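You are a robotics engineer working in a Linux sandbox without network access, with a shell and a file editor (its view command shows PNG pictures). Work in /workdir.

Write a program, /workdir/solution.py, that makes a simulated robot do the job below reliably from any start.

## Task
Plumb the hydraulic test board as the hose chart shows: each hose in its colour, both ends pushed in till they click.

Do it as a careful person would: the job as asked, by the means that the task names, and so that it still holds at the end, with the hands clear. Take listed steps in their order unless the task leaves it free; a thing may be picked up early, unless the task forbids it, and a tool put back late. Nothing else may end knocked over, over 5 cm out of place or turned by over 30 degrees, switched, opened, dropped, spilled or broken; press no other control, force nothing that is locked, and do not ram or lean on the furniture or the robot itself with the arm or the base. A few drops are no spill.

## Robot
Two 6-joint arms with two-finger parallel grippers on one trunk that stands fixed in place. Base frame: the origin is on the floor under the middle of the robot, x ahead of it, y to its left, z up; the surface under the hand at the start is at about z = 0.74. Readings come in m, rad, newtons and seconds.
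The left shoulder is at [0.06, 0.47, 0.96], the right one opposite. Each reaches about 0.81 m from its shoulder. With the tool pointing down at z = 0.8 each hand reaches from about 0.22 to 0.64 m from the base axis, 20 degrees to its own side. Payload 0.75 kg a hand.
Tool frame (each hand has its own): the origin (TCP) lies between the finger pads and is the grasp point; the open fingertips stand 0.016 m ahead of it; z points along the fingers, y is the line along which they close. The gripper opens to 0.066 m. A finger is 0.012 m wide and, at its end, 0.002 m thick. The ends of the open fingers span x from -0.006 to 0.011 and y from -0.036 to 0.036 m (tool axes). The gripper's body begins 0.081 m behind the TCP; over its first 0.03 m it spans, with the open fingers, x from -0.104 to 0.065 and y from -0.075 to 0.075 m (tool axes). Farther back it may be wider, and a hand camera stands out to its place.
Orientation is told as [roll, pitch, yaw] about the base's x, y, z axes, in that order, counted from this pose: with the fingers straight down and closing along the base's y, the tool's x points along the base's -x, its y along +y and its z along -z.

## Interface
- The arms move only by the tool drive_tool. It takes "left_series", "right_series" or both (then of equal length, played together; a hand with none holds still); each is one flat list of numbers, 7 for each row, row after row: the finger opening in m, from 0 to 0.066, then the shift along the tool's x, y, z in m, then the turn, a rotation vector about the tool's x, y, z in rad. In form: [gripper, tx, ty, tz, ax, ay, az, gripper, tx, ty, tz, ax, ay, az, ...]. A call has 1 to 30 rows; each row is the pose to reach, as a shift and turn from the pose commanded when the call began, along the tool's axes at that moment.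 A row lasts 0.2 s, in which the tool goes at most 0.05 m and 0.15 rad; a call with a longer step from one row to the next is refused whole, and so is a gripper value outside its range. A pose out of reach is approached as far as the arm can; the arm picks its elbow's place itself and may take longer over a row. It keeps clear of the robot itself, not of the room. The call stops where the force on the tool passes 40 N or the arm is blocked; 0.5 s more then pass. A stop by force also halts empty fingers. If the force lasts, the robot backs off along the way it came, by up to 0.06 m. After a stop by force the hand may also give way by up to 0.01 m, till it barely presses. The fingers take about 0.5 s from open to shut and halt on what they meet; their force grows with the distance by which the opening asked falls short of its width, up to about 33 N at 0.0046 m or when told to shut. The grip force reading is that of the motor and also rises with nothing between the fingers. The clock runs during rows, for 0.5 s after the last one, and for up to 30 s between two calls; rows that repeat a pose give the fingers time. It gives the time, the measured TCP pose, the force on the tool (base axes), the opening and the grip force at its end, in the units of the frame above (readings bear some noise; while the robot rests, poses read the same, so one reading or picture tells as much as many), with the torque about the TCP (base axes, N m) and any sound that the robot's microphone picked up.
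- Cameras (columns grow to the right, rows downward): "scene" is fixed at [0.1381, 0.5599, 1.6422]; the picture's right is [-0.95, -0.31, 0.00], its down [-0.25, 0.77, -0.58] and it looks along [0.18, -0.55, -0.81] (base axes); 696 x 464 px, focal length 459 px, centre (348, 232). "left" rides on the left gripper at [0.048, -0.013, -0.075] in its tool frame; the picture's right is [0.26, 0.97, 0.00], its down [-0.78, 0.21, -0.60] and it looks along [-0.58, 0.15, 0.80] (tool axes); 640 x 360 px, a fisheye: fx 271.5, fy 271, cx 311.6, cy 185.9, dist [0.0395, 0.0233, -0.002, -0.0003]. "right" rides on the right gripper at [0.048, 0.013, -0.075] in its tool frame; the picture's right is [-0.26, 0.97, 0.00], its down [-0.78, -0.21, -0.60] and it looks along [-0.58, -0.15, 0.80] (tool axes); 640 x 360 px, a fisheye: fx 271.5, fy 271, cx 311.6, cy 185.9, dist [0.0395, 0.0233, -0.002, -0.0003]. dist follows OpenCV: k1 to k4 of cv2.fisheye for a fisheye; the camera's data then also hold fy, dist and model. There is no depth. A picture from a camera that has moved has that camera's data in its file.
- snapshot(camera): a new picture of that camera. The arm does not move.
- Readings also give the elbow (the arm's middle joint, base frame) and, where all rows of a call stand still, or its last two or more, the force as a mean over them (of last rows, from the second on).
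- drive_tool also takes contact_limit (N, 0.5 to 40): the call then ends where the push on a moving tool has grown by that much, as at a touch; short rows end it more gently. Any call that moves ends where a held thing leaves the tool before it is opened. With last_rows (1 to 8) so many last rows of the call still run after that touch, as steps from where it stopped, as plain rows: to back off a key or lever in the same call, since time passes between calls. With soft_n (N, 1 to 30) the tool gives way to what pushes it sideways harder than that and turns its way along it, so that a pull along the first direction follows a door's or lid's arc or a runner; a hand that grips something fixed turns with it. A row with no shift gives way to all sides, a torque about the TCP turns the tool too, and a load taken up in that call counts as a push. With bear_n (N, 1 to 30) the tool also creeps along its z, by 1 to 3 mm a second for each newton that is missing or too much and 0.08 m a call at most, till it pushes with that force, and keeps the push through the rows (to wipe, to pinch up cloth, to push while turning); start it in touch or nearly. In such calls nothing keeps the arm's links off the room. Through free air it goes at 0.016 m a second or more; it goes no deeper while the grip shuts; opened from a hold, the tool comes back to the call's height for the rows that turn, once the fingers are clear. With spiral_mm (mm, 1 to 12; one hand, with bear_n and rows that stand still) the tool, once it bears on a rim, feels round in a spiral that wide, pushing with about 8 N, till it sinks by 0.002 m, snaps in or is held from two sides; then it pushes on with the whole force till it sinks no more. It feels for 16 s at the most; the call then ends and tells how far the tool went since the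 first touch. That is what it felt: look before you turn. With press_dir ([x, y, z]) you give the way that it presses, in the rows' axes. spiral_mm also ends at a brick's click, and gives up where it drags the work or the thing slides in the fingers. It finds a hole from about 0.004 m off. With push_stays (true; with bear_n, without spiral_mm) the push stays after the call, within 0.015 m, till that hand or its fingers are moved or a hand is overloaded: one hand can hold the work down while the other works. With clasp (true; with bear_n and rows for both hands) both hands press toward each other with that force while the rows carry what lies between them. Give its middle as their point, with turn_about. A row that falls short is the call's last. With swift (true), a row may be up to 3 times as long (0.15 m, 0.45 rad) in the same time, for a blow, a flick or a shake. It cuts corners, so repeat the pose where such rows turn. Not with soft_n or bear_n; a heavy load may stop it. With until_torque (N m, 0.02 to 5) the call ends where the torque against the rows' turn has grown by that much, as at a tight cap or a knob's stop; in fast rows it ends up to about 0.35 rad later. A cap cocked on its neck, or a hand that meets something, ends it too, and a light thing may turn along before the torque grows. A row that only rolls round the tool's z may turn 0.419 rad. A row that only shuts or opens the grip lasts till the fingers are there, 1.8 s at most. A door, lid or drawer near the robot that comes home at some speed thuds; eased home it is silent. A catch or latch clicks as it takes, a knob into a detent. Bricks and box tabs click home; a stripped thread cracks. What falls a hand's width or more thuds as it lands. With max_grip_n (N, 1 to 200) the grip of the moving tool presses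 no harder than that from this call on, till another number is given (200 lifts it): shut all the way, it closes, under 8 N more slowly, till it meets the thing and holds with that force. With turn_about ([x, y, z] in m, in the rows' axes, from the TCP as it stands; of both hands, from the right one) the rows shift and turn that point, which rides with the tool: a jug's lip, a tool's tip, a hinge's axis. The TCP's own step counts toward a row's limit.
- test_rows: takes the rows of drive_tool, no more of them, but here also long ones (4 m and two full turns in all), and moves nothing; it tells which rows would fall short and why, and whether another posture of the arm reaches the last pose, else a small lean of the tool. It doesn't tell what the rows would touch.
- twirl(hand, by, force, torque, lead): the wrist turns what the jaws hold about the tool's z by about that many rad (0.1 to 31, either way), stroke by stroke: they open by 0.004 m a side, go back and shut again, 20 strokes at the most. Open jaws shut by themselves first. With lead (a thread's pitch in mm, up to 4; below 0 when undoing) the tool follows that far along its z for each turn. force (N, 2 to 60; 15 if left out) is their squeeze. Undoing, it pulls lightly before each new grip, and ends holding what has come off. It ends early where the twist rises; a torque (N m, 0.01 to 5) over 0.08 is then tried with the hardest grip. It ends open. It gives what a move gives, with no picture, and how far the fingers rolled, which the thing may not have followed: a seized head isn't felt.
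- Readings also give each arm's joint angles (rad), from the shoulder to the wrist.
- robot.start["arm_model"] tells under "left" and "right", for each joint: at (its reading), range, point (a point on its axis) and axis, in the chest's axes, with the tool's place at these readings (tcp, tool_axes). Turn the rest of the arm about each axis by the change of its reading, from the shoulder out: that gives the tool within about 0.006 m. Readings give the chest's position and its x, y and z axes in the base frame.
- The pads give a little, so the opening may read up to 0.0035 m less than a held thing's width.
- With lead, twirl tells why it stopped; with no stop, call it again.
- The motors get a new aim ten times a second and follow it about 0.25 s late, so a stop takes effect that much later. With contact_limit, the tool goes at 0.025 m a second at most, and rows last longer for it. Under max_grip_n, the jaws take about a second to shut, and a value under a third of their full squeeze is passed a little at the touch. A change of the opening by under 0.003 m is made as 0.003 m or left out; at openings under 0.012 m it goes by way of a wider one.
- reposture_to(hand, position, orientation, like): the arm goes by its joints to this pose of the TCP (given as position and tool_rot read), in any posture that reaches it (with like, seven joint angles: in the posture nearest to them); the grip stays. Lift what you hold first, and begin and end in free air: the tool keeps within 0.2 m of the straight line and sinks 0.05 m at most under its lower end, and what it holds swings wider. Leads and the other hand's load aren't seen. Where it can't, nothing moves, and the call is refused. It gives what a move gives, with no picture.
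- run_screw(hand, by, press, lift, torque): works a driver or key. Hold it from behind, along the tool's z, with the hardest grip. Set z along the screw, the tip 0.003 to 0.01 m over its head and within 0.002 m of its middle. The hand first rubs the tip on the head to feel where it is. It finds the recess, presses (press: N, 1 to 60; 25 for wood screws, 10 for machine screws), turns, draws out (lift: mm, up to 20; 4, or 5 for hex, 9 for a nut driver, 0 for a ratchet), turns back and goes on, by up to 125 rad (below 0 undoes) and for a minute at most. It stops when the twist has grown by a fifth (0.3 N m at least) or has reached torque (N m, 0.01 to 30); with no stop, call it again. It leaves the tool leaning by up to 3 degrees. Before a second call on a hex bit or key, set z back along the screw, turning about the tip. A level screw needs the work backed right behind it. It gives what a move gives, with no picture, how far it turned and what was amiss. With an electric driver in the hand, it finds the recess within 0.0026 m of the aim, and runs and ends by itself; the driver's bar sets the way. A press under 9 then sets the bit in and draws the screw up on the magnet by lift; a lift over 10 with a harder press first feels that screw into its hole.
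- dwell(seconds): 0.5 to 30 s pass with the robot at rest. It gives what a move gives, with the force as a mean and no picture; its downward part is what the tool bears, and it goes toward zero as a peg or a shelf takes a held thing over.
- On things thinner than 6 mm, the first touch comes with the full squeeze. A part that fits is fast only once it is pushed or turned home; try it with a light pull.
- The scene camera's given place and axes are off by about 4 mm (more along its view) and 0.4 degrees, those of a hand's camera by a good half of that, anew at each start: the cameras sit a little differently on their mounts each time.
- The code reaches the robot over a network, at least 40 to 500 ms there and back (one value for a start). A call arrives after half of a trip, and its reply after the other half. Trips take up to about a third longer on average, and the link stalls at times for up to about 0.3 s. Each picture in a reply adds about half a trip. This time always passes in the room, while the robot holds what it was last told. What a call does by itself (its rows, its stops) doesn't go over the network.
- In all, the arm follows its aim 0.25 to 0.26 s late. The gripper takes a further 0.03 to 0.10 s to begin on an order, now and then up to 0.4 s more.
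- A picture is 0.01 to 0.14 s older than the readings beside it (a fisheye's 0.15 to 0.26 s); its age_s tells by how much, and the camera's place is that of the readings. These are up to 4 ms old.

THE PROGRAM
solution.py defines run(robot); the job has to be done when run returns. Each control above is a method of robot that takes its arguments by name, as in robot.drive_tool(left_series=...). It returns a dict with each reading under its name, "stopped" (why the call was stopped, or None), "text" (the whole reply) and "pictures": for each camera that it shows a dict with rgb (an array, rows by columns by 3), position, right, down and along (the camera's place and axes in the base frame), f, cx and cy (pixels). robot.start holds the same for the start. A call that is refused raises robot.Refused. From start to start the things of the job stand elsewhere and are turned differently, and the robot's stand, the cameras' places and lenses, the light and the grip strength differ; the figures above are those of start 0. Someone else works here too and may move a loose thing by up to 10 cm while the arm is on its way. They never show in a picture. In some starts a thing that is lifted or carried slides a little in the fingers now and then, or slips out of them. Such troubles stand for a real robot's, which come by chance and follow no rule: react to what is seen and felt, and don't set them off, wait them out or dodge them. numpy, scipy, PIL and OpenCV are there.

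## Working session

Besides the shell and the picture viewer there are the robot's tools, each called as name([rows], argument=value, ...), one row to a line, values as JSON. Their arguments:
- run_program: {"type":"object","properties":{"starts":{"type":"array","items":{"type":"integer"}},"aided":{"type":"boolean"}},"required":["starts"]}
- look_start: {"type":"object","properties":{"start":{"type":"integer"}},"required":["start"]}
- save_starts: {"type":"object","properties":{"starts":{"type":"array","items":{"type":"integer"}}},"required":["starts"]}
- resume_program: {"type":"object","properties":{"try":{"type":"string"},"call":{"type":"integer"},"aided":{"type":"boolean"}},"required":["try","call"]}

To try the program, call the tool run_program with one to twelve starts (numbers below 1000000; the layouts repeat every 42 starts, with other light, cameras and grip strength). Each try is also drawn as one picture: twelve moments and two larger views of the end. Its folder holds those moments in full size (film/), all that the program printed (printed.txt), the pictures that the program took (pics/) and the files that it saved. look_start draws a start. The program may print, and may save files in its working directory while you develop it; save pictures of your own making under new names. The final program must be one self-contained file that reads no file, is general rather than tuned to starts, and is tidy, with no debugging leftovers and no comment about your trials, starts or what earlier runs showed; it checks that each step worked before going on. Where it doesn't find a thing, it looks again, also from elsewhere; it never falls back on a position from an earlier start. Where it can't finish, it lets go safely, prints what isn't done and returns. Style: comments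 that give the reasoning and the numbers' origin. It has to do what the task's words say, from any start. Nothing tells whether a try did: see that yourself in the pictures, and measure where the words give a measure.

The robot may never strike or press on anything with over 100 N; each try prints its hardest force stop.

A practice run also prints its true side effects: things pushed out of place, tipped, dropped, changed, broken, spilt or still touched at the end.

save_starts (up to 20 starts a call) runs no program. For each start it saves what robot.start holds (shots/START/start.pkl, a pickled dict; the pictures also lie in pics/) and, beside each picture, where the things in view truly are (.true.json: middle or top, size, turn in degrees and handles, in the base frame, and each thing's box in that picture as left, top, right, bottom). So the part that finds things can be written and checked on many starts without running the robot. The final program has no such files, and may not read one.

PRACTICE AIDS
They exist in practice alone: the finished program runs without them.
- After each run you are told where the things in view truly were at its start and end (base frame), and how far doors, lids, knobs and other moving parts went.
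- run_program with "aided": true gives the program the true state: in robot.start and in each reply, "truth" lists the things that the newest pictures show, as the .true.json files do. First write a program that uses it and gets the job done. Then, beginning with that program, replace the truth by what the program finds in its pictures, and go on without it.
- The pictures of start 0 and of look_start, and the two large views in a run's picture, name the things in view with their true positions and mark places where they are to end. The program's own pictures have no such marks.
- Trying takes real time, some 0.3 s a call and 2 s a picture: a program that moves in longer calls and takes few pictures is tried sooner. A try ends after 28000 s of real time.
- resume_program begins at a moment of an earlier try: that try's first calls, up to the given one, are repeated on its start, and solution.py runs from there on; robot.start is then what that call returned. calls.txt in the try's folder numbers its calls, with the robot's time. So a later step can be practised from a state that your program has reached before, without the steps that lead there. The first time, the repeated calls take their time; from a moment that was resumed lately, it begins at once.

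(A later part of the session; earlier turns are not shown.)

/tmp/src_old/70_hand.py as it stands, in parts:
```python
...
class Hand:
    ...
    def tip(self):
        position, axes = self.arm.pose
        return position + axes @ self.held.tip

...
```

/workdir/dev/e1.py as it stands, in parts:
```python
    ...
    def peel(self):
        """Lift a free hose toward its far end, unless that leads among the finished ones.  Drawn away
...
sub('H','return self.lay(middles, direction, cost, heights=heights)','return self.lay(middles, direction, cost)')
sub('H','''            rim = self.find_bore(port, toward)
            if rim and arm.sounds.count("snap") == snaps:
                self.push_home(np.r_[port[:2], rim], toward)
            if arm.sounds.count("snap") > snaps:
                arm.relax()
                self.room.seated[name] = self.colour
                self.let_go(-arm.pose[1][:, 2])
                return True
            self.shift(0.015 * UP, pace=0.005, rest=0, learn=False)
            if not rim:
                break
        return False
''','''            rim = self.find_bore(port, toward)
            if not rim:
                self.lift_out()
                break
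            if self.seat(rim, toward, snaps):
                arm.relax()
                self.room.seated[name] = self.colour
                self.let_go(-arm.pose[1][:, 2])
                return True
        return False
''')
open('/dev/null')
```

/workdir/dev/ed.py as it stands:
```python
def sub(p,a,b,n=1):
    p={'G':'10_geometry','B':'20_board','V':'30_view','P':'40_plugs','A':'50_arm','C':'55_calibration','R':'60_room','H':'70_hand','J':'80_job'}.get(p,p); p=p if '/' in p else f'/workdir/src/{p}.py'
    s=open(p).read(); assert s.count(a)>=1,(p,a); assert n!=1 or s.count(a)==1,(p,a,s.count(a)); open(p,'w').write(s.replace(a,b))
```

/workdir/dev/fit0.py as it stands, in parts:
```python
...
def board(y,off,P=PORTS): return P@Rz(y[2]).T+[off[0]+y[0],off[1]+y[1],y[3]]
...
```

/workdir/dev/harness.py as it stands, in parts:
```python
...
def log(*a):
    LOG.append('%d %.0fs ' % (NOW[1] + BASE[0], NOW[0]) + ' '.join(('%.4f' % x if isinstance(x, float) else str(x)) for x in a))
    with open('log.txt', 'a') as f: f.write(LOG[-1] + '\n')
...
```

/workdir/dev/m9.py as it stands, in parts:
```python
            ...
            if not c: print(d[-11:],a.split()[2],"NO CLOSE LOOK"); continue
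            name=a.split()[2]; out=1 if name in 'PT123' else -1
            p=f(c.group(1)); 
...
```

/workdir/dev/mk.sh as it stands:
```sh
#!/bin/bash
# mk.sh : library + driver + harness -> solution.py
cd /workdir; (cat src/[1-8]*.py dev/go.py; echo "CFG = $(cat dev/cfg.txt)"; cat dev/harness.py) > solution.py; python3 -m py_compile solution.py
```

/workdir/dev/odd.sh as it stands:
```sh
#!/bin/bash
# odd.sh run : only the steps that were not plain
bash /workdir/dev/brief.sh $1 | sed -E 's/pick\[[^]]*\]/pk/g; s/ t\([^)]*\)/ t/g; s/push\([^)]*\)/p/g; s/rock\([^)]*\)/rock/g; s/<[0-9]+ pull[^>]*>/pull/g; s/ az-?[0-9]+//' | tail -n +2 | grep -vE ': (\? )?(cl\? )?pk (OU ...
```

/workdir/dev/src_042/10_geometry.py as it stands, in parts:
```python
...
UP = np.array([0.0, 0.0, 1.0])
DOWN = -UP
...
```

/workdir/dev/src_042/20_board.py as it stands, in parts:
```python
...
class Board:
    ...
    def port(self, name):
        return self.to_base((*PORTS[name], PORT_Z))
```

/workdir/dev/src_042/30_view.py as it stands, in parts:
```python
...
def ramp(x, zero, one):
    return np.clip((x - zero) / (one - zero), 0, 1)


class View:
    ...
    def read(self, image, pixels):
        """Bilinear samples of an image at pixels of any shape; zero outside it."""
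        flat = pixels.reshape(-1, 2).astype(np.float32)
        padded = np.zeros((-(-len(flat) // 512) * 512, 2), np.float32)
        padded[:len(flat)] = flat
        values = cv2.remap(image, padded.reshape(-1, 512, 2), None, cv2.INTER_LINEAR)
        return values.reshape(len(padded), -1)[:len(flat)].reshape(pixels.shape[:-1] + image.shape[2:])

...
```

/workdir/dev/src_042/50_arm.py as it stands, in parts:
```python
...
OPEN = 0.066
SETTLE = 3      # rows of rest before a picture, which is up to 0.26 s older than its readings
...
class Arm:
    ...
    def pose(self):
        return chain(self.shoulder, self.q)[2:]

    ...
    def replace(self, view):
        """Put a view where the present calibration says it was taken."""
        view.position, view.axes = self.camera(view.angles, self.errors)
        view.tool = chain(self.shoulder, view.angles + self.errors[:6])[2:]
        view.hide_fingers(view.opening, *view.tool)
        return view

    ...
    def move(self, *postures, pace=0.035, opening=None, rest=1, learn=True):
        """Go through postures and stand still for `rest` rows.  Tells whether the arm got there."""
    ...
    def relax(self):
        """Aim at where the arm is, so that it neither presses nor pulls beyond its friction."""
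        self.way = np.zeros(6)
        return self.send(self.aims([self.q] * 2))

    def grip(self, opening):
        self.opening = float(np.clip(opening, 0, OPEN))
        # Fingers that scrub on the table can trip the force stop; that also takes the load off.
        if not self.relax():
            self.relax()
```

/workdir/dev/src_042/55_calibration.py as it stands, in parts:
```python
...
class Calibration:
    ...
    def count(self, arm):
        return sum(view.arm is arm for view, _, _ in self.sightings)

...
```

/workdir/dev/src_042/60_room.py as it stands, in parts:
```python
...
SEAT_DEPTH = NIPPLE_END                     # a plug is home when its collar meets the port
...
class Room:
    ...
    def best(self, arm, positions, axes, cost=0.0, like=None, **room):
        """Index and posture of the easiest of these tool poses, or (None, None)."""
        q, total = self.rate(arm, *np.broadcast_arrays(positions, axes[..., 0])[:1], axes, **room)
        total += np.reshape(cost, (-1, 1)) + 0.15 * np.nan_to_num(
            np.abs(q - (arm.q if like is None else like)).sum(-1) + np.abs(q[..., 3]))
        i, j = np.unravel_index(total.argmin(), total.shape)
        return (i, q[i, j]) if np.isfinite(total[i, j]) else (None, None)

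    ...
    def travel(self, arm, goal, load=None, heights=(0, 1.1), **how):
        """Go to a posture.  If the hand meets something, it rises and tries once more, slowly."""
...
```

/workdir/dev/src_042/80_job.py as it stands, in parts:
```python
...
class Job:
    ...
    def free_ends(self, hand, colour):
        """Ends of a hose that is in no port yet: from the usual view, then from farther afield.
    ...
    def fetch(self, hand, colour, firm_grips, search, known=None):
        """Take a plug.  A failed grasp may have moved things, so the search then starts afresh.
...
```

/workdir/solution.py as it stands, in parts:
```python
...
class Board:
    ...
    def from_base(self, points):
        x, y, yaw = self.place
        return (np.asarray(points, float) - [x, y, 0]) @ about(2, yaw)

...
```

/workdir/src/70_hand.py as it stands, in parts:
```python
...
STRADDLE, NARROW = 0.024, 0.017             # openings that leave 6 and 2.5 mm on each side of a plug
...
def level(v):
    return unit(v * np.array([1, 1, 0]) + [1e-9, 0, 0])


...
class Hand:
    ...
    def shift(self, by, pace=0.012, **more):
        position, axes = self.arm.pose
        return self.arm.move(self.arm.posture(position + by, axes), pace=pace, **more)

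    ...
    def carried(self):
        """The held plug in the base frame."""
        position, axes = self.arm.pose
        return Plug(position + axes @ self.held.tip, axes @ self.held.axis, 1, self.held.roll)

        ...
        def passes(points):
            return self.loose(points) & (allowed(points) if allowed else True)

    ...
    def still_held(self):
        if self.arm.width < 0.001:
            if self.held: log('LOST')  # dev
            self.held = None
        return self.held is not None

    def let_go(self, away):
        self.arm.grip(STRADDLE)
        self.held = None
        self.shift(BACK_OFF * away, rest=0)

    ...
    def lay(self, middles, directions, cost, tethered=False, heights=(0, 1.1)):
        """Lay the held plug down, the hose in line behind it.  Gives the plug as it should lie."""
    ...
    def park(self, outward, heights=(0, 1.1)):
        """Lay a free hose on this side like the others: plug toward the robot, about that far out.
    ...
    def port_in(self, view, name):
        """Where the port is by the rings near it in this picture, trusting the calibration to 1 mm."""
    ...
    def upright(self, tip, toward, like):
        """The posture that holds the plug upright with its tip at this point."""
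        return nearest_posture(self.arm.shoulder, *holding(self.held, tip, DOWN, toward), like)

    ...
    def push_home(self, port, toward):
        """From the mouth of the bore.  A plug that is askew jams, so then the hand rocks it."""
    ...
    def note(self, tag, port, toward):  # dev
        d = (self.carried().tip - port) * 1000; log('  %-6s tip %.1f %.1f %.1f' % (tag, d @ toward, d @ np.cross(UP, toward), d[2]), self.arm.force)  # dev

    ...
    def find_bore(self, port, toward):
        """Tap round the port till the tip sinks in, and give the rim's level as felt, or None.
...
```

```bash
cd /workdir/dev; python3 - <<'E'
s=open('e1.py').read()
s=s[:s.index("sub('H','''            rim = self.find_bore")]
s+=r"""
sub('H','''            rim = self.find_bore(port, toward)
            if rim and arm.sounds.count("snap") == snaps:
                self.push_home(np.r_[port[:2], rim], toward)
            if arm.sounds.count("snap") > snaps:
                arm.relax()
                self.room.seated[name] = self.colour
                self.let_go(-arm.pose[1][:, 2])
                return True
            self.shift(0.015 * UP, pace=0.005, rest=0, learn=False)
            if not rim:
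                break
        return False
''','''            rim = self.find_bore(port, toward)
            if self.seat(rim, toward, snaps):
                arm.relax()
                self.room.seated[name] = self.colour
                self.let_go(-arm.pose[1][:, 2])
                return True
            if not (rim and self.held):
                break
        return False

    def seat(self, rim, toward, snaps):
        \"\"\"Push the plug home, or else lift it out again.  Tells whether it has clicked.  One that
        is wedged askew stays behind; let go, it rights itself, and is then taken as it stands.\"\"\"
        arm, mouth = self.arm, self.carried().tip
        for _ in range(3):
            if rim and arm.sounds.count("snap") == snaps:
                self.push_home(rim, toward)
            if arm.sounds.count("snap") > snaps:
                return True
            self.shift(0.015 * UP, pace=0.005, rest=1, learn=False)
            if not rim or (arm.width > 0.001 and self.carried().tip[2] > rim - 0.003):
                return False
            self.note('WEDGED', toward)  # dev
            arm.grip(STRADDLE)
            arm.move(self.upright(mouth + 0.003 * DOWN, toward, arm.q), pace=0.004, rest=SETTLE, learn=False)
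            arm.grip(0)
        self.let_go(-arm.pose[1][:, 2])
        return False
''')
sub('H','def push_home(self, port, toward):','def push_home(self, rim, toward):')
sub('H','home = np.r_[tip[:2], port[2] - SEAT_DEPTH]','home = np.r_[tip[:2], rim - SEAT_DEPTH]')
sub('H','''            port = self.port_in(view, name)
''','''            port = self.port_in(view, name)
            self.dev_port = port  # dev
''')
sub('H','''        colour, pops = self.room.seated.pop(name), arm.sounds.count("pop")
''','''        colour, pops = self.room.seated.pop(name), arm.sounds.count("pop")
        self.dev_port = port  # dev
''')
s=open('../src/70_hand.py').read()
s=re.sub(r"self.note\(('\w+'), port, ",r"self.note(\1, ",s).replace('def note(self, tag, port, toward)','def note(self, tag, toward)').replace('d = (self.carried().tip - port) * 1000','d = (self.carried().tip - self.dev_port) * 1000')
open('../src/70_hand.py','w').write(s)
sub('H','[(distance, 0), (distance + 0.06, 0.7)])','[(distance, 0), (distance + 0.06, 0.7), (distance + 0.12, 1.8)])')
sub('H','_, posture = self.room.best(self.arm, positions, axes, cost, like)\n        return posture is not None and self.room.travel(self.arm, posture, opening=OPEN','_, posture = self.room.best(self.arm, positions, axes, cost, like, shy=4)     # no look is worth a snag\n        return posture is not None and self.room.travel(self.arm, posture, opening=OPEN')
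sub('R','''opening=OPEN, finger_room=0.012):
        \"\"\"Postures (n, 2, 6) for tool poses and how awkward each is; infinite if it won't do.\"\"\"''','''opening=OPEN, finger_room=0.012, shy=2):
        \"\"\"Postures (n, 2, 6) for tool poses and how awkward each is; infinite if it won't do.
        Hoses yield, so reaching 3 cm into their arches only costs `shy`.\"\"\"''')
sub('R','+ 2 * ramp(hoses, 0.01, -0.03)','+ shy * ramp(hoses, 0.01, -0.03)')
sub('J','''            across = np.full(len(middles), self.board.place[2] + taker.arm.outward * np.pi / 2)
            laid = giver.lay(middles, across, 15 * np.abs(middles[:, 1] - 0.05 * taker.arm.outward))
''','''            across = np.full(len(middles), self.board.place[2] + taker.arm.outward * np.pi / 2)
            laid = giver.lay(middles, across, 15 * np.abs(middles[:, 1] - 0.05 * taker.arm.outward))
''')
sub('J','taker.park(0.42, heights=(1.0, 1.1))','taker.park(0.42)')
sub('J','hand.park(0.29, heights=(1.0, 1.1))','hand.park(0.29)')
sub('J','if self.fetch(giver, colour, (), lambda: self.free_ends(giver, colour)):','if self.fetch(giver, colour, (), lambda: self.free_ends(giver, colour)) and giver.peel():')
sub('J','''        if taken:
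            taker.park''','''        if taken and taker.peel():
            taker.park''')
sub('H','''        self.still_held()

    def dangle''','''        return self.still_held()

    def dangle''')
sub('J','''            elif hand.firm:
                # Lifted clear and lowered again, the other end lands where it can be taken.  On the
                # way to the port it slides by about 3 cm toward the board and away from the plug.
                landing, pointing = hand.landing(name), hand.carried().axis
                over = landing + 0.03 * (level(landing - self.board.port(name)) + level(pointing))
                log('  landing', landing.round(3))  # dev
                if hand.dangle(over, pointing) and''','''            elif not anchor and hand.peel() and hand.firm:
                # Lifted clear and lowered again, the other end lands where it can be taken.  On the
                # way to the port it tips over and slides, by about 3 cm toward the board.
                landing = hand.landing(name)
                over = landing + 0.03 * level(landing - self.board.port(name))
                log('  landing', landing.round(3))  # dev
                if hand.dangle(over, hand.carried().axis) and''')
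sub('J','''        log('== passes', ''','''            # The outermost goes first, as that is where the giver will lay the next one that it gets.
            passes.sort(key=lambda one: -self.outward_of(giver.resting[one[0]]))
        log('== passes', ''')
"""
open('e1.py','w').write(s)
E
python3 e1.py && sed -n '/def passes/,/def share_out/p' ../src/80_job.py
```

```text
    def passes(self):
        """The hoses that lie on the wrong side, as (colour, giver, taker).  The hands take turns,
        so that neither side of the table gets crowded."""
        ends = {colour: [] for colour in COLOURS}
        for hand in self.hands:
            views = hand.survey()
            for colour in COLOURS:
                # A straight hose shows the end that points at the robot.  A curled one may show its
                # other end as well, so such ends count less.
                ends[colour] += [(p.score - 0.12 * (p.axis[0] > 0), hand) for p in self.near_ends(hand, views, colour)]
            hand.go_home()
        ways = [], []
        for passes, (taker, giver) in zip(ways, (self.hands, self.hands[::-1])):
            for colour, count in collections.Counter(row[0] for row in ROWS[taker.arm.side]).items():
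                # The chart tells how many hoses there are, so that many of the best fits are taken
                # as real.  One that wasn't seen on either side is worth a search by the giver.
                real = sorted(ends[colour], key=lambda end: -end[0])[:count]
                passes += [(colour, giver, taker)] * (count - sum(hand is taker for _, hand in real))
            # The outermost goes first, as that is where the giver will lay the next one that it gets.
            passes.sort(key=lambda one: -self.outward_of(giver.resting[one[0]]))
        log('== passes', [(c, g.arm.side) for w in ways for c, g, _ in w])  # dev
        return [one for turn in itertools.zip_longest(*ways) for one in turn if one]

    def share_out(self):
```

```bash
cd /workdir/dev; python3 - <<'E'
from ed import sub
sub('J','''            # The outermost goes first, as that is where the giver will lay the next one that it gets.
            passes.sort(key=lambda one: -self.outward_of(giver.resting[one[0]]))
''','''            # The outermost goes first, to make room for the hose that its giver gets in return.
            lanes = {colour: abs(self.board.from_base(plugs[0].middle)[1]) for colour, plugs in giver.resting.items() if plugs}
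            passes.sort(key=lambda one: -lanes.get(one[0], 0))
''')
E
cd ..; echo "{'limit':2600}" > dev/cfg.txt; bash dev/mk.sh; python3 -m pyflakes solution.py 2>&1 | head
```

```text
python3.13: No module named pyflakes
```

run_program(starts=[127,131,137], aided=true)

```text
start 127: the program ran to its end; ended at 1488 s after 687 calls; force stops 0; side effects: none; picture: runs/049_start127/film.png
truly, at the start (base frame, m): red hose middle [0.528, 0.202, 0.743]; red hose end middle [0.382, 0.191, 0.746], turned -85.0 degrees; red hose end middle [0.673, 0.217, 0.746], turned -85.0 degrees; blue hose middle [0.58, -0.351, 0.743]; blue hose end middle [0.434, -0.337, 0.746], turned -95.0 degrees; blue hose end middle [0.726, -0.361, 0.746], turned -95.0 degrees; yellow hose middle [0.436, 0.225, 0.743]; yellow hose end middle [0.29, 0.224, 0.746], turned -90.0 degrees; yellow hose end middle [0.583, 0.222, 0.746], turned -90.0 degrees; yellow hose middle [0.492, -0.367, 0.743]; yellow hose end middle [0.346, -0.37, 0.746], turned -89.0 degrees; yellow hose end middle [0.639, -0.367, 0.746], turned -89.0 degrees; green hose middle [0.531, 0.265, 0.743]; green hose end middle [0.385, 0.253, 0.746], turned -85.0 degrees; green hose end middle [0.677, 0.279, 0.746], turned -85.0 degrees; green hose middle [0.448, -0.246, 0.743]
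truly, at the end (base frame, m): red hose middle [0.415, 0.081, 0.86]; red hose end middle [0.35, 0.097, 0.789], turned -75.0 degrees; red hose end middle [0.46, 0.095, 0.789], turned -21.0 degrees; blue hose middle [0.436, 0.041, 0.834]; blue hose end middle [0.35, 0.059, 0.789], turned -149.0 degrees; blue hose end middle [0.53, 0.069, 0.789], turned -44.0 degrees; yellow hose middle [0.433, -0.015, 0.857]; yellow hose end middle [0.35, -0.017, 0.789], turned -84.0 degrees; yellow hose end middle [0.505, -0.001, 0.789], turned 12.0 degrees; yellow hose middle [0.392, -0.025, 0.835]; yellow hose end middle [0.35, 0.021, 0.789], turned 170.0 degrees; yellow hose end middle [0.435, -0.001, 0.789], turned -1.0 degrees; green hose middle [0.436, -0.074, 0.855]; green hose end middle [0.35, -0.093, 0.789], turned -34.0 degrees; green hose end middle [0.505, -0.081, 0.789], turned -94.0 degrees; green hose middle [0.414, -0.05, 0.855]
All hoses are in, and each end has clicked.

start 131: the program ran to its end; ended at 2013 s after 856 calls; force stops 0; side effects: none; picture: runs/049_start131/film.png
truly, at the start (base frame, m): red hose middle [0.41, 0.272, 0.743]; red hose end middle [0.264, 0.274, 0.746], turned -90.0 degrees; red hose end middle [0.556, 0.274, 0.746], turned -90.0 degrees; blue hose middle [0.477, -0.221, 0.743]; blue hose end middle [0.331, -0.211, 0.746], turned -93.0 degrees; blue hose end middle [0.623, -0.226, 0.746], turned -93.0 degrees; yellow hose middle [0.38, 0.312, 0.743]; yellow hose end middle [0.233, 0.312, 0.746], turned -91.0 degrees; yellow hose end middle [0.526, 0.308, 0.746], turned -91.0 degrees; yellow hose middle [0.432, -0.268, 0.743]; yellow hose end middle [0.286, -0.264, 0.746], turned -92.0 degrees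; yellow hose end middle [0.578, -0.275, 0.746], turned -92.0 degrees; green hose middle [0.519, 0.377, 0.743]; green hose end middle [0.373, 0.392, 0.746], turned -97.0 degrees; green hose end middle [0.665, 0.37, 0.746], turned -93.0 degrees; green hose middle [0.394, -0.152, 0.743]
truly, at the end (base frame, m): red hose middle [0.356, 0.162, 0.825]; red hose end middle [0.3, 0.197, 0.789], turned -145.0 degrees; red hose end middle [0.41, 0.194, 0.789], turned -82.0 degrees; blue hose middle [0.376, 0.165, 0.817]; blue hose end middle [0.3, 0.159, 0.789], turned 129.0 degrees; blue hose end middle [0.48, 0.169, 0.789], turned -167.0 degrees; yellow hose middle [0.378, 0.066, 0.838]; yellow hose end middle [0.3, 0.083, 0.789], turned -145.0 degrees; yellow hose end middle [0.455, 0.099, 0.789], turned -52.0 degrees; yellow hose middle [0.347, 0.084, 0.854]; yellow hose end middle [0.3, 0.121, 0.789], turned -117.0 degrees; yellow hose end middle [0.385, 0.099, 0.789], turned -43.0 degrees; green hose middle [0.359, 0.011, 0.812]; green hose end middle [0.3, 0.007, 0.789], turned 113.0 degrees; green hose end middle [0.455, 0.019, 0.789], turned 25.0 degrees; green hose middle [0.36, 0.057, 0.85]
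All hoses are in, and each end has clicked.

start 137: the program ran to its end; ended at 1769 s after 875 calls; force stops 5, the hardest at 48 N; side effects: none; picture: runs/049_start137/film.png
truly, at the start (base frame, m): red hose middle [0.405, 0.179, 0.743]; red hose end middle [0.259, 0.181, 0.746], turned -90.0 degrees; red hose end middle [0.552, 0.18, 0.746], turned -90.0 degrees; blue hose middle [0.462, -0.332, 0.743]; blue hose end middle [0.315, -0.336, 0.746], turned -88.0 degrees; blue hose end middle [0.608, -0.324, 0.746], turned -88.0 degrees; yellow hose middle [0.41, 0.222, 0.743]; yellow hose end middle [0.264, 0.222, 0.746], turned -91.0 degrees; yellow hose end middle [0.556, 0.218, 0.746], turned -91.0 degrees; yellow hose middle [0.401, -0.363, 0.743]; yellow hose end middle [0.255, -0.37, 0.746], turned -88.0 degrees; yellow hose end middle [0.547, -0.36, 0.746], turned -88.0 degrees; green hose middle [0.471, 0.283, 0.743]; green hose end middle [0.325, 0.274, 0.746], turned -86.0 degrees; green hose end middle [0.616, 0.296, 0.746], turned -86.0 degrees; green hose middle [0.409, -0.248, 0.743]
truly, at the end (base frame, m): red hose middle [0.348, 0.065, 0.807]; red hose end middle [0.3, 0.097, 0.789], turned -154.0 degrees; red hose end middle [0.41, 0.094, 0.789], turned -119.0 degrees; blue hose middle [0.385, 0.041, 0.829]; blue hose end middle [0.3, 0.059, 0.789], turned -143.0 degrees; blue hose end middle [0.48, 0.07, 0.789], turned -103.0 degrees; yellow hose middle [0.376, -0.035, 0.835]; yellow hose end middle [0.3, -0.017, 0.789], turned -145.0 degrees; yellow hose end middle [0.455, 0.0, 0.789], turned -42.0 degrees; yellow hose middle [0.334, -0.015, 0.811]; yellow hose end middle [0.3, 0.022, 0.789], turned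 -172.0 degrees; yellow hose end middle [0.385, -0.001, 0.789], turned -168.0 degrees; green hose middle [0.359, -0.041, 0.844]; green hose end middle [0.3, -0.055, 0.789], turned 16.0 degrees; green hose end middle [0.385, -0.081, 0.789], turned -109.0 degrees; green hose middle [0.354, -0.088, 0.807]
All hoses are in, and each end has clicked.
```

```bash
cd /workdir; for s in 127 131 137; do echo "-- $s"; bash dev/odd.sh 049_start$s; done; sed -i "s/'PT123' else/'PT12' else/" dev/m9.py; python3 dev/m9.py 49 | cut -c1-200; python3 dev/p1.py 49
```

```text
-- 127
46 100s passes [('yellow', 'right'), ('blue', 'right'), ('white', 'left'), ('green', 'left')]:
46 100s give yellow right: pk <61 peel mid [ 0.5702 -0.3685  1.0201] az -179 dip 44 s 1.00 [ 0.27  0.1   1.73 -0.35  0.57  0.48]> laid
69 151s receive yellow left: pk <84 peel mid [ 0.3392 -0.1518  1.008 ] az 86 dip 65 s 1.00 [-1.03  0.8   0.66 -0.47  1.04 -2.44]> laid
94 213s give white left: pk <109 peel mid [0.5364 0.2921 1.0207] az 174 dip 45 s 1.00 [-0.46  0.08  1.76  0.46  0.61 -0.65]> laid
117 262s receive white right: cl? pk <132 peel mid [0.3184 0.2066 1.0067] az -110 dip 65 s 1.00 [ 1.2   0.71  1.    0.07  0.31 -0.07]> laid
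140 316s give blue right: pk <155 peel mid [ 0.6592 -0.3504  1.0215] az 175 dip 45 s 1.00 [ 0.28  0.42  1.27 -0.36  0.74  0.53]> laid
163 365s receive blue left: pk <178 peel mid [ 0.3092 -0.1863  1.006 ] az 79 dip 65 s 1.00 [-1.03  0.77  0.92 -1.05  0.75 -1.88]> <183 REFUSED reposture_to it found no way there; nothing moved> laid
190 430s give green left: pk <205 peel mid [0.609  0.2729 1.0207] az -175 dip 44 s 1.00 [-0.48  0.36  1.34  0.52  0.84 -0.81]> laid
213 480s receive green right: pk <230 peel mid [0.3459 0.1845 1.0053] az -89 dip 65 s 1.00 [ 1.02  0.77  0.9   0.96  0.64 -1.12]> laid
248 556s plug yellow 2 : pk <265 peel mid [0.5141 0.2257 1.0223] az 179 dip 45 s 1.00 [-0.51  0.53  0.88  0.06  1.63 -0.5 ]> t t SNAP p
300 662s plug yellow 1 : pk <317 peel mid [0.527  0.4405 1.0227] az -138 dip 45 s 1.00 [-0.1   0.33  1.2   0.09  1.53 -0.82]> t t SNAP p
353 778s plug blue T : pk <370 peel mid [0.5127 0.4486 1.0221] az -145 dip 45 s 1.00 [-0.08  0.28  1.27  0.07  1.51 -0.69]> t t SNAP p
404 884s plug red P : pk <421 peel mid [0.5997 0.2087 1.0056] az -175 dip 65 s 1.00 [-0.54  0.63  0.82  0.27  1.32 -0.65]> t t SNAP p
460 1002s plug green 3 : pk <475 peel mid [ 0.5201 -0.2279  1.0051] az -178 dip 65 s 1.00 [ 0.58  0.28  1.39 -0.27  1.08  0.63]> t t t p SNAP rock
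488 1064s plug green stick base @3: ? pk slide2.5 t t SNAP p
511 1110s plug green 4 : pk <528 peel mid [ 0.5405 -0.3541  1.0068] az -178 dip 64 s 1.00 [ 0.29  0.17  1.56 -0.15  0.96  0.32]> t t SNAP p
565 1226s plug white 5 : pk <582 peel mid [ 0.5816 -0.3056  1.0036] az 179 dip 64 s 1.00 [ 0.37  0.35  1.29 -0.2   1.07  0.45]> t t SNAP p
593 1284s plug white bucket base @5: ? pk slide4.5 t t SNAP p
619 1341s plug white 6 : pk <636 peel mid [ 0.6502 -0.3784  1.0063] az 157 dip 64 s 1.00 [ 0.24  0.63  0.82 -0.28  1.32  0.66]> t t SNAP p
648 1398s plug white bucket rod @6: ? pk OUT t t p SNAP rock
681 1475s inspect right: <686 END> <686 real 3202 cpu 78>
-- 131
46 112s passes [('yellow', 'right'), ('blue', 'right'), ('white', 'left'), ('green', 'left')]:
46 112s give yellow right: pk <61 peel mid [ 0.5133 -0.2753  1.0385] az 178 dip 20 s 1.00 [ 0.48  0.26  1.29 -0.19  1.29  0.55]> laid
69 173s receive yellow left: pk <87 peel mid [ 0.2781 -0.1718  1.0006] az 86 dip 64 s 1.00 [-1.15  0.77  0.72 -0.41  0.99  0.61]> laid
95 239s give white left: pk <110 peel mid [0.5303 0.3445 1.0186] az 166 dip 44 s 1.00 [-0.28 -0.01  1.87  0.05  0.5  -0.07]> laid
118 294s receive white right: cl? pk <137 peel mid [0.2388 0.1796 1.0073] az -103 dip 65 s 1.00 [ 1.29  0.65  0.91  0.07  0.78 -0.1 ]> laid
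145 366s give blue right: pk <160 peel mid [ 0.5534 -0.2226  1.0194] az 177 dip 44 s 1.00 [ 0.63  0.28  1.48 -0.65  0.84  1.  ]> laid
168 422s receive blue left: pk <184 peel mid [ 0.2837 -0.1763  1.0066] az 114 dip 64 s 1.00 [-1.26  0.72  0.81  0.1   0.84 -0.14]> laid
192 485s give green left: pk <207 peel mid [0.5928 0.3713 1.0187] az 173 dip 45 s 1.00 [-0.21  0.16  1.67  0.13  0.53 -0.18]> laid
215 540s receive green right: pk <232 peel mid [0.3204 0.1874 1.0036] az -94 dip 64 s 1.00 [ 1.09  0.69  1.06  0.92  0.46 -1.05]> laid
253 628s plug yellow 2 : pk <270 peel mid [0.4538 0.3188 1.0222] az -178 dip 44 s 1.00 [-0.4   0.13  1.48  0.06  1.4  -0.43]> t t SNAP p
308 749s plug yellow 1 : pk <325 peel mid [0.4891 0.426  1.0074] az 164 dip 65 s 1.00 [-0.06 -0.05  1.83 -0.13  0.89  0.27]> t t SNAP p
363 874s plug blue T : pk <380 peel mid [0.4524 0.5499 1.0207] az -143 dip 44 s 1.00 [ 0.17  0.07  1.56  0.06  1.4  -0.48]> t t SNAP p
421 1012s plug red P : OUT pk <441 peel mid [0.488  0.278  1.0217] az -180 dip 44 s 1.00 [-0.45  0.31  1.23  0.07  1.49 -0.46]> t t t t t SNAP p
486 1168s plug green 3 : pk <503 peel mid [ 0.4678 -0.1499  1.0244] az -178 dip 45 s 1.00 [ 0.7   0.55  0.82 -0.08  1.67  0.66]> t t SNAP p
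542 1297s plug green 4 : pk <559 peel mid [ 0.5705 -0.3965  1.0067] az 153 dip 65 s 1.00 [0.12 0.19 1.52 0.07 0.91 0.22]> t t SNAP p
600 1433s plug white 5 : pk <617 peel mid [ 0.491  -0.2026  1.0199] az 177 dip 44 s 1.00 [ 0.59  0.49  0.94 -0.08  1.61  0.63]> t t p rock rock slide-2.0 laid
640 1530s plug white 5 : pk <651 peel mid [ 0.4913 -0.1364  1.0057] az -176 dip 64 s 1.00 [ 0.76  0.41  1.19 -0.3   1.19  0.75]> t t SNAP p
664 1588s plug white bucket base @5: ? pk slide-4.0 t t t t t t t p rock rock slide-4.5 laid
702 1679s plug white bucket base @5: LOOSE pk laid
718 1711s plug white bucket base @5: LOOSE pk laid
732 1739s plug white bucket base @5: LOOSE pk laid
746 1767s plug white bucket base @5: LOOSE pk laid
851 2000s inspect right: <856 END> <856 real 4220 cpu 94>
-- 137
46 94s passes [('yellow', 'right'), ('blue', 'right'), ('white', 'left'), ('green', 'left')]:
46 94s give yellow right: pk <61 peel mid [ 0.4788 -0.3587  1.0218] az -178 dip 44 s 1.00 [ 0.31 -0.02  1.72 -0.13  1.02  0.32]> laid
69 139s receive yellow left: pk <85 peel mid [ 0.2961 -0.1671  1.0062] az 91 dip 65 s 1.00 [-1.13  0.74  0.79 -0.38  0.91  0.54]> laid
93 192s give white left: pk <108 peel mid [0.4448 0.2839 1.0214] az 173 dip 44 s 1.00 [-0.53 -0.02  1.74  0.2   1.04 -0.49]> laid
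116 239s receive white right: cl? pk <133 peel mid [0.2577 0.1657 1.0042] az -108 dip 64 s 1.00 [ 1.27  0.69  0.82 -0.    0.95  0.  ]> laid
141 298s give blue right: pk <156 peel mid [ 0.5383 -0.3208  1.0189] az -177 dip 44 s 1.00 [ 0.4   0.05  1.79 -0.44  0.59  0.63]> laid
164 345s receive blue left: pk <180 peel mid [ 0.2726 -0.166   1.0061] az 84 dip 65 s 1.00 [-1.15  0.73  0.79 -0.43  0.97  0.65]> laid
188 397s give green left: pk <203 peel mid [0.5426 0.2913 1.0205] az -175 dip 45 s 1.00 [-0.51  0.13  1.7   0.63  0.73  2.2 ]> laid
211 447s receive green right: cl? pk <228 peel mid [0.2676 0.1869 1.0052] az -110 dip 64 s 1.00 [ 1.28  0.76  0.72 -0.05  0.89  0.07]> laid
246 520s plug yellow 2 : pk <261 peel mid [0.4821 0.2055 1.0242] az 177 dip 45 s 1.00 [-0.58  0.43  1.03  0.06  1.56 -0.52]> t t SNAP p
301 625s plug yellow 1 : cl? pk <318 peel mid [0.4888 0.3977 1.0041] az -177 dip 64 s 1.00 [-0.24 -0.06  1.88  0.23  0.8  -0.42]> t t SNAP p
331 682s plug yellow boom base @1: ? pk t t t t t t p rock rock <360 WEDGED tip 2.6 -7.5 -3.7 [ 9.  -9.4 -9.3]> STOP@364 p rock rock <367 WEDGED tip 8.5 -2.2 9.0 [ 8.2 -8.3 -8.8]> p rock rock <374 WEDGED tip 2.7 2.7 3.2 [ 10.2 -10.   -8.4]>
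379 780s plug yellow boom base @1: ? <390 TROUBLE 4.6588 3> pk noOUT <397 TROUBLE 7.4532 1> t t t t t t t t t t p rock rock t t t t t p SNAP rock
428 900s plug blue T : pk <445 peel mid [0.486  0.3273 1.0042] az -179 dip 64 s 1.00 [-0.41  0.05  1.73  0.23  0.96 -0.53]> t t SNAP p
483 1003s plug red P : pk <500 peel mid [0.4764 0.1838 1.0217] az -180 dip 44 s 1.00 [-0.63  0.48  0.97  0.07  1.6  -0.62]> t t SNAP p
542 1125s plug green 3 : LOOSE STOP@555 pk <567 crowded 0> <567 crowded 0> LOOSE STOP@572 STOP@574 pk pk <592 peel mid [ 0.4935 -0.3471  1.0063] az -178 dip 64 s 1.00 [ 0.34  0.03  1.73 -0.18  0.94  0.38]> t t SNAP p
605 1234s plug green stick base @3: ? pk t t t t SNAP p
632 1287s plug green 4 : LOOSE pk <660 crowded 0> <660 crowded 0> LOOSE STOP@666 STOP@668 pk L pk <691 peel mid [ 0.3314 -0.2308  1.045 ] az -2 dip 19 s 1.00 [ 0.87 -0.15  1.76 -0.24  1.34 -2.2 ]> t t t p rock rock <705 WEDGED tip -4.5 0.4 -8.1 [ 13.9  19.9 -3
748 1511s plug white 5 : pk <765 peel mid [ 0.5437 -0.2835  1.0211] az 178 dip 45 s 1.00 [ 0.39  0.54  0.86 -0.05  1.64  0.42]> t t SNAP p
804 1622s plug white 6 : pk <821 peel mid [ 0.6001 -0.3705  1.0028] az 158 dip 65 s 1.00 [ 0.29  0.41  1.2  -0.32  1.16  0.74]> t t t SNAP p
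870 1759s inspect right: <875 END> <875 real 3813 cpu 100>
49_start127 2 B [ 0.354 -0.036] az  -25 land [0.053 0.181] err [0.004 0.015 0.004] paz  118 dip  26 s 0.68 dangle [-0.065  0.031] 179 45 
49_start127 1 B [ 0.354 -0.036] az  -40 land [0.085 0.204] err [ 0.022 -0.016  0.008] paz   83 dip  43 s 0.67 dangle [-0.038 -0.021] -138 45 
49_start127 T B [ 0.354 -0.036] az  -15 land [0.006 0.265] err [ 0.017 -0.015  0.002] paz  105 dip  12 s 0.77 dangle [-0.054 -0.007] -146 20 
49_start127 P B [ 0.354 -0.036] az  -15 land [0.018 0.302] err [ 0.004 -0.004 -0.001] paz  122 dip  -1 s 0.80 dangle [-0.07   0.023] -174 45 
49_start127 3 B [ 0.354 -0.036] az   25 land [0.041 0.184] err [0.003 0.011 0.004] paz  111 dip  18 s 0.73 dangle [-0.066  0.031] -178 45 
49_start127 4 B [ 0.354 -0.036] az   25 land [0.041 0.222] err [0.003 0.006 0.001] paz  108 dip   7 s 0.77 dangle [-0.065  0.032] -179 45 
49_start127 5 B [ 0.354 -0.036] az   15 land [0.018 0.264] err [ 0.006 -0.005 -0.001] paz  117 dip   2 s 0.81 dangle [-0.073  0.029] 178 45 
49_start127 6 B [ 0.354 -0.036] az    5 land [0.018 0.302] err [0.    0.001 0.   ] paz  123 dip   2 s 0.81 dangle [-0.066  0.002] 157 45 
49_start131 2 B [0.302 0.064] az  -85 land [0.04  0.184] err [0.017 0.012 0.005] paz   93 dip  28 s 0.65 dangle [-0.06   0.032] -178 20 
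49_start131 1 B [0.302 0.064] az  -85 land [0.028 0.224] err [0.003 0.004 0.002] paz  120 dip  18 s 0.69 dangle [-0.066  0.052] 165 45 
49_start131 T B [0.302 0.064] az  -85 land [0.017 0.264] err [ 0.016 -0.054  0.002] paz   81 dip  24 s 0.71 dangle [-0.053 -0.009] -144 20 
49_start131 P B [0.302 0.064] az  -85 land [0.017 0.302] err [ 0.005 -0.032 -0.001] paz  103 dip  -1 s 0.82 dangle [-0.072  0.03 ] -178 46 
49_start131 3 B [0.302 0.064] az   85 land [0.041 0.184] err [0.006 0.015 0.004] paz  113 dip  26 s 0.69 dangle [-0.063  0.033] -178 45 
49_start131 4 B [0.302 0.064] az   85 land [0.018 0.226] err [ 0.01  -0.032  0.003] paz   86 dip  24 s 0.71 dangle [-0.056 -0.002] 153 20 
49_start131 5 B [0.302 0.064] az   85 land [0.03  0.263] err [0.001 0.019 0.005] paz  104 dip  29 s 0.70 dangle [-0.067  0.035] -176 45 
49_start131 6 B [0.302 0.064] az   95 land [0.018 0.302] err [ 0.03  -0.014  0.001] paz  106 dip   2 s 0.82 dangle [-0.054  0.076] -143 46 
49_start137 2 B [ 0.301 -0.034] az  -85 land [0.039 0.185] err [0.005 0.004 0.005] paz   97 dip  33 s 0.67 dangle [-0.066  0.033] 177 45 
49_start137 1 B [ 0.301 -0.034] az -115 land [0.027 0.225] err [-0.004 -0.006  0.003] paz   95 dip  23 s 0.70 dangle [-0.068  0.026] -177 45 
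49_start137 T B [ 0.301 -0.034] az  -85 land [0.015 0.264] err [ 0.001 -0.028  0.   ] paz   95 dip   0 s 0.74 dangle [-0.066  0.028] -179 20 
49_start137 P B [ 0.301 -0.034] az  -95 land [0.014 0.302] err [ 0.016 -0.043 -0.001] paz   86 dip   1 s 0.77 dangle [-0.067  0.032] -180 21 
49_start137 3 B [ 0.301 -0.034] az   80 land [0.043 0.183] err [-0.002  0.009  0.004] paz  109 dip  12 s 0.65 dangle [-0.064  0.035] -178 45 
49_start137 4 B [ 0.301 -0.034] az   75 land [0.076 0.209] err [-0.018 -0.015  0.004] paz   62 dip  16 s 0.72 dangle [0.082 0.033] -2 20 
49_start137 5 B [ 0.301 -0.034] az   80 land [0.02  0.264] err [ 0.006 -0.032  0.001] paz   95 dip  12 s 0.69 dangle [-0.07   0.028] 177 46 
49_start137 6 B [ 0.301 -0.034] az   80 land [0.021 0.302] err [ 0.01  -0.039 -0.001] paz   90 dip   2 s 0.75 dangle [-0.061  0.005] 158 20 
front 8 [ 0.007 -0.001] [0.007 0.01 ]
    P 1 [ 0.004 -0.004] [0. 0.]
    T 1 [ 0.017 -0.015] [0. 0.]
    1 1 [ 0.022 -0.016] [0. 0.]
    2 1 [0.004 0.015] [0. 0.]
    3 1 [0.003 0.011] [0. 0.]
    4 1 [0.003 0.006] [0. 0.]
    5 1 [ 0.006 -0.005] [0. 0.]
    6 1 [0.    0.001] [0. 0.]
side 16 [ 0.006 -0.014] [0.01  0.022]
    P 2 [ 0.011 -0.037] [0.005 0.006]
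    T 2 [ 0.008 -0.041] [0.007 0.013]
    1 2 [-0.    -0.001] [0.004 0.005]
    2 2 [0.011 0.008] [0.006 0.004]
    3 2 [0.002 0.012] [0.004 0.003]
    4 2 [-0.004 -0.024] [0.014 0.008]
    5 2 [ 0.003 -0.006] [0.003 0.026]
    6 2 [ 0.02  -0.026] [0.01  0.013]
49_start127 y l Bx 0.35 laid [0.01 0.32] dangle [0.25  0.029 0.233] 160 44 th -70.0 plug err [-0.009  0.001] tail [ 0.273 -0.001] 
49_start127 b l Bx 0.35 laid [-0.03  0.36] dangle [ 0.243 -0.001  0.225] -178 65 th -90.2 plug err [-0.    -0.001] tail [ 0.285 -0.023] R
49_start127 g r Bx 0.35 laid [-0.03  0.32] dangle [0.251 0.001 0.259] 180 20 th 90.2 plug err [-0.001  0.   ] tail [0.286 0.006] 
49_start131 y l Bx 0.30 laid [-0.031  0.42 ] dangle [0.25  0.004 0.256] -179 20 th 69.5 plug err [ 0.007 -0.001] tail [0.29 0.01] 
49_start131 b l Bx 0.30 laid [-0.031  0.36 ] dangle [0.252 0.002 0.259] 180 21 th 70.3 plug err [ 0.004 -0.003] tail [0.285 0.003] 
49_start131 g r Bx 0.30 laid [0.071 0.36 ] dangle [ 0.245 -0.023  0.223] 159 65 th 90.6 plug err [0.001 0.001] tail [ 0.284 -0.001] 
49_start137 y l Bx 0.30 laid [-0.034  0.42 ] dangle [0.251 0.004 0.256] -179 20 th 70.6 plug err [ 0.008 -0.002] tail [0.295 0.005] 
49_start137 b l Bx 0.30 laid [-0.034  0.36 ] dangle [0.252 0.004 0.252] -179 20 th 69.3 plug err [ 0.007 -0.005] tail [ 0.293 -0.011] 
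49_start137 g r Bx 0.30 laid [-0.027  0.32 ] dangle [ 0.252 -0.001  0.26 ] 180 20 th 69.7 plug err [-0.     0.002] tail [ 0.286 -0.001] 
```

```bash
cd /workdir; d=runs/049_start137; awk '($1>=331 && $1<=428)' $d/log.txt | cut -c1-235
```

```text
331 682s   ck
331 682s == plug yellow boom base anchor 1
335 693s  loose end? ['mid [0.3236 0.1859 0.7492] az 95 dip 15 s 0.70[true [ 1.4 -1.9 -0.2] dip 25]', 'mid [0.3258 0.128  0.7561] az 106 dip -12 s 0.39[true [-0.8 56.  -7.1] dip 25]']
339 703s   close look mid [0.324  0.1855 0.7489] az 95 dip 23 s 0.70 [true [ 1.  -1.5  0.1] dip 25]
341 709s   above mid [0.3238 0.1857 0.7485] az 95 dip 23 s 0.72 now 0.76 firm [52. 24.  0.  0.  4.] 0.0240 [-0.91  0.64  1.72  0.17  1.01  0.47]
344 712s   picked mid [0.324  0.1855 0.7488] az 95 dip 23 s 0.70 [true [ 2.  -0.5  1.2] dip 6] miss [ 1.2 -0.  -0.1] theta 52.1 back 23.5 n 4.3 y 2.0 w 0.0117
345 714s   port boom base az -100 [-0.71  0.78  1.57  1.8  -0.77 -1.09]
350 722s   hold: slide -0.5 score 0.41 w 0.0117 [true [-0.6 -1.9 -0.2] dip 71]
350 722s   rings 1 [ 0.3  0.1 -0.2]
351 725s   tap    tip 1.2 8.0 -0.2 [ 0.8 -0.1 14.5]
352 728s   tap    tip 1.4 1.0 -0.1 [-5.3  3.2 15.5]
353 731s   tap    tip 0.6 1.1 -0.5 [-4.6  2.3 15.8]
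354 734s   tap    tip 0.4 0.8 -0.7 [-6.2  4.9 16.5]
355 737s   tap    tip 2.8 1.3 -0.7 [ 1.6 -0.7 13.1]
356 740s   tap    tip 2.4 0.2 -1.7 [-3.   3.1 14.7]
357 742s   push   tip 8.9 0.0 -8.5 [-3.   0.1 23.9]
358 744s   rock   tip 6.4 -3.3 -13.2 [  8.3 -13.1  12. ]
359 747s   rock   tip 3.7 -5.5 -14.1 [ 8.4 -8.  14.4]
360 749s   WEDGED tip 2.6 -7.5 -3.7 [ 9.  -9.4 -9.3]
364 754s STOPPED left joints allow a turn about the tool's z of: [4.014, -1.92] | stopped in row 4 (left hand): the held thing left the tool; the commanded pose is now the measured one
364 754s   push   tip 9.8 -2.4 -9.7 [-3.7  3.3  1.8]
365 757s   rock   tip 6.7 -3.4 -9.8 [ 7.8 -9.2  8.9]
366 759s   rock   tip 7.4 -3.3 -10.4 [ 7.8 -8.1  9.7]
367 761s   WEDGED tip 8.5 -2.2 9.0 [ 8.2 -8.3 -8.8]
371 767s   push   tip 0.9 0.9 -17.2 [-9.  15.6 22.5]
372 769s   rock   tip 0.7 0.7 -17.1 [ 4.7 -1.6  8.8]
373 772s   rock   tip 0.8 0.8 -17.1 [1.7 2.7 9.8]
374 774s   WEDGED tip 2.7 2.7 3.2 [ 10.2 -10.   -8.4]
379 780s   ck
379 780s == plug yellow boom base anchor 1
383 788s  loose end? ['mid [0.4082 0.0553 0.7677] az 76 dip 70 s 0.70[true [ 1.8 -4.3 -6.7] dip 22]']
390 814s   close look mid [0.4105 0.0536 0.7595] az 102 dip 28 s 0.67 [true [-0.5 -2.6  1.5] dip 22]
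390 814s TROUBLE 4.6588 3
393 824s   above mid [0.4106 0.0533 0.7598] az 102 dip 28 s 0.70 now 0.73 firm [ 52.  24. -15.   0.   4.] 0.0240 [-0.98  1.03  0.89  0.27  1.34  0.16]
396 828s   picked mid [0.4106 0.0534 0.7598] az 102 dip 27 s 0.72 [true [-0.6 -2.4  1.2] dip 22] miss [1.5 0.3 0.3] theta 52.5 back 23.6 n 3.7 y 2.1 w 0.0121
397 829s   port boom base az -95 [-0.73  0.75  1.63  1.69 -0.69 -1.04]
397 829s   draw out -0.008531701 0.05137654 -0.010875218
397 829s TROUBLE 7.4532 1
402 837s   hold: slide 0.0 score 0.49 w 0.0120 [true [-1.  -1.4  0.1] dip 84]
402 837s   rings 1 [0.3 0.  0. ]
403 840s   tap    tip 0.8 6.2 -0.0 [ 1.5 -1.1 12.8]
404 843s   tap    tip 1.3 0.6 -0.2 [-3.4  2.  14.5]
405 846s   tap    tip 0.5 -0.3 0.1 [-5.6  6.4 15.7]
406 849s   tap    tip -4.2 3.0 -0.2 [-5.   5.2 15.4]
407 852s   tap    tip -0.4 -0.9 -0.1 [-7.2  5.8 16.1]
408 855s   tap    tip -2.0 1.0 -0.1 [-0.4  0.1 13.6]
409 858s   tap    tip 0.1 -1.3 0.2 [-3.2  2.5 13.7]
410 861s   tap    tip -0.9 3.6 -0.1 [ 1.3 -1.2 14.2]
411 864s   tap    tip -0.7 1.9 0.0 [-6.1  8.2 16. ]
412 867s   tap    tip 4.1 0.1 -2.0 [-2.8  1.1 10.4]
413 868s   push   tip 4.6 0.7 -5.0 [-5.4  6.7 28.1]
414 871s   rock   tip 4.4 0.6 -5.6 [ 6.4 -7.3 17.4]
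415 874s   rock   tip 4.4 0.8 -5.8 [ 8.1 -7.3 17.3]
418 877s   hold: slide 0.0 score 0.38 w 0.0120 [true [-0.  -0.7  0.1] dip 83]
418 877s   rings 1 [ 0.  0. -0.]
419 880s   tap    tip -0.3 8.0 -0.5 [-1.7  1.9 14.6]
420 883s   tap    tip 1.4 1.3 -0.4 [ 1.4  0.4 14.6]
421 886s   tap    tip 1.2 1.0 -0.4 [-5.   3.7 13.6]
422 890s   tap    tip 0.9 -0.1 -0.3 [-2.1  3.1 17.1]
423 892s   tap    tip 2.9 0.1 -1.6 [-2.8  1.2 12.3]
424 894s   push   tip 4.2 1.0 -5.9 [-2.1  5.3 28.4]
425 897s HEARD snap
425 897s   rock   tip 2.4 0.8 -10.2 [ 10.5 -13.    9.5]
428 900s   ck
428 900s == plug blue T anchor None
```

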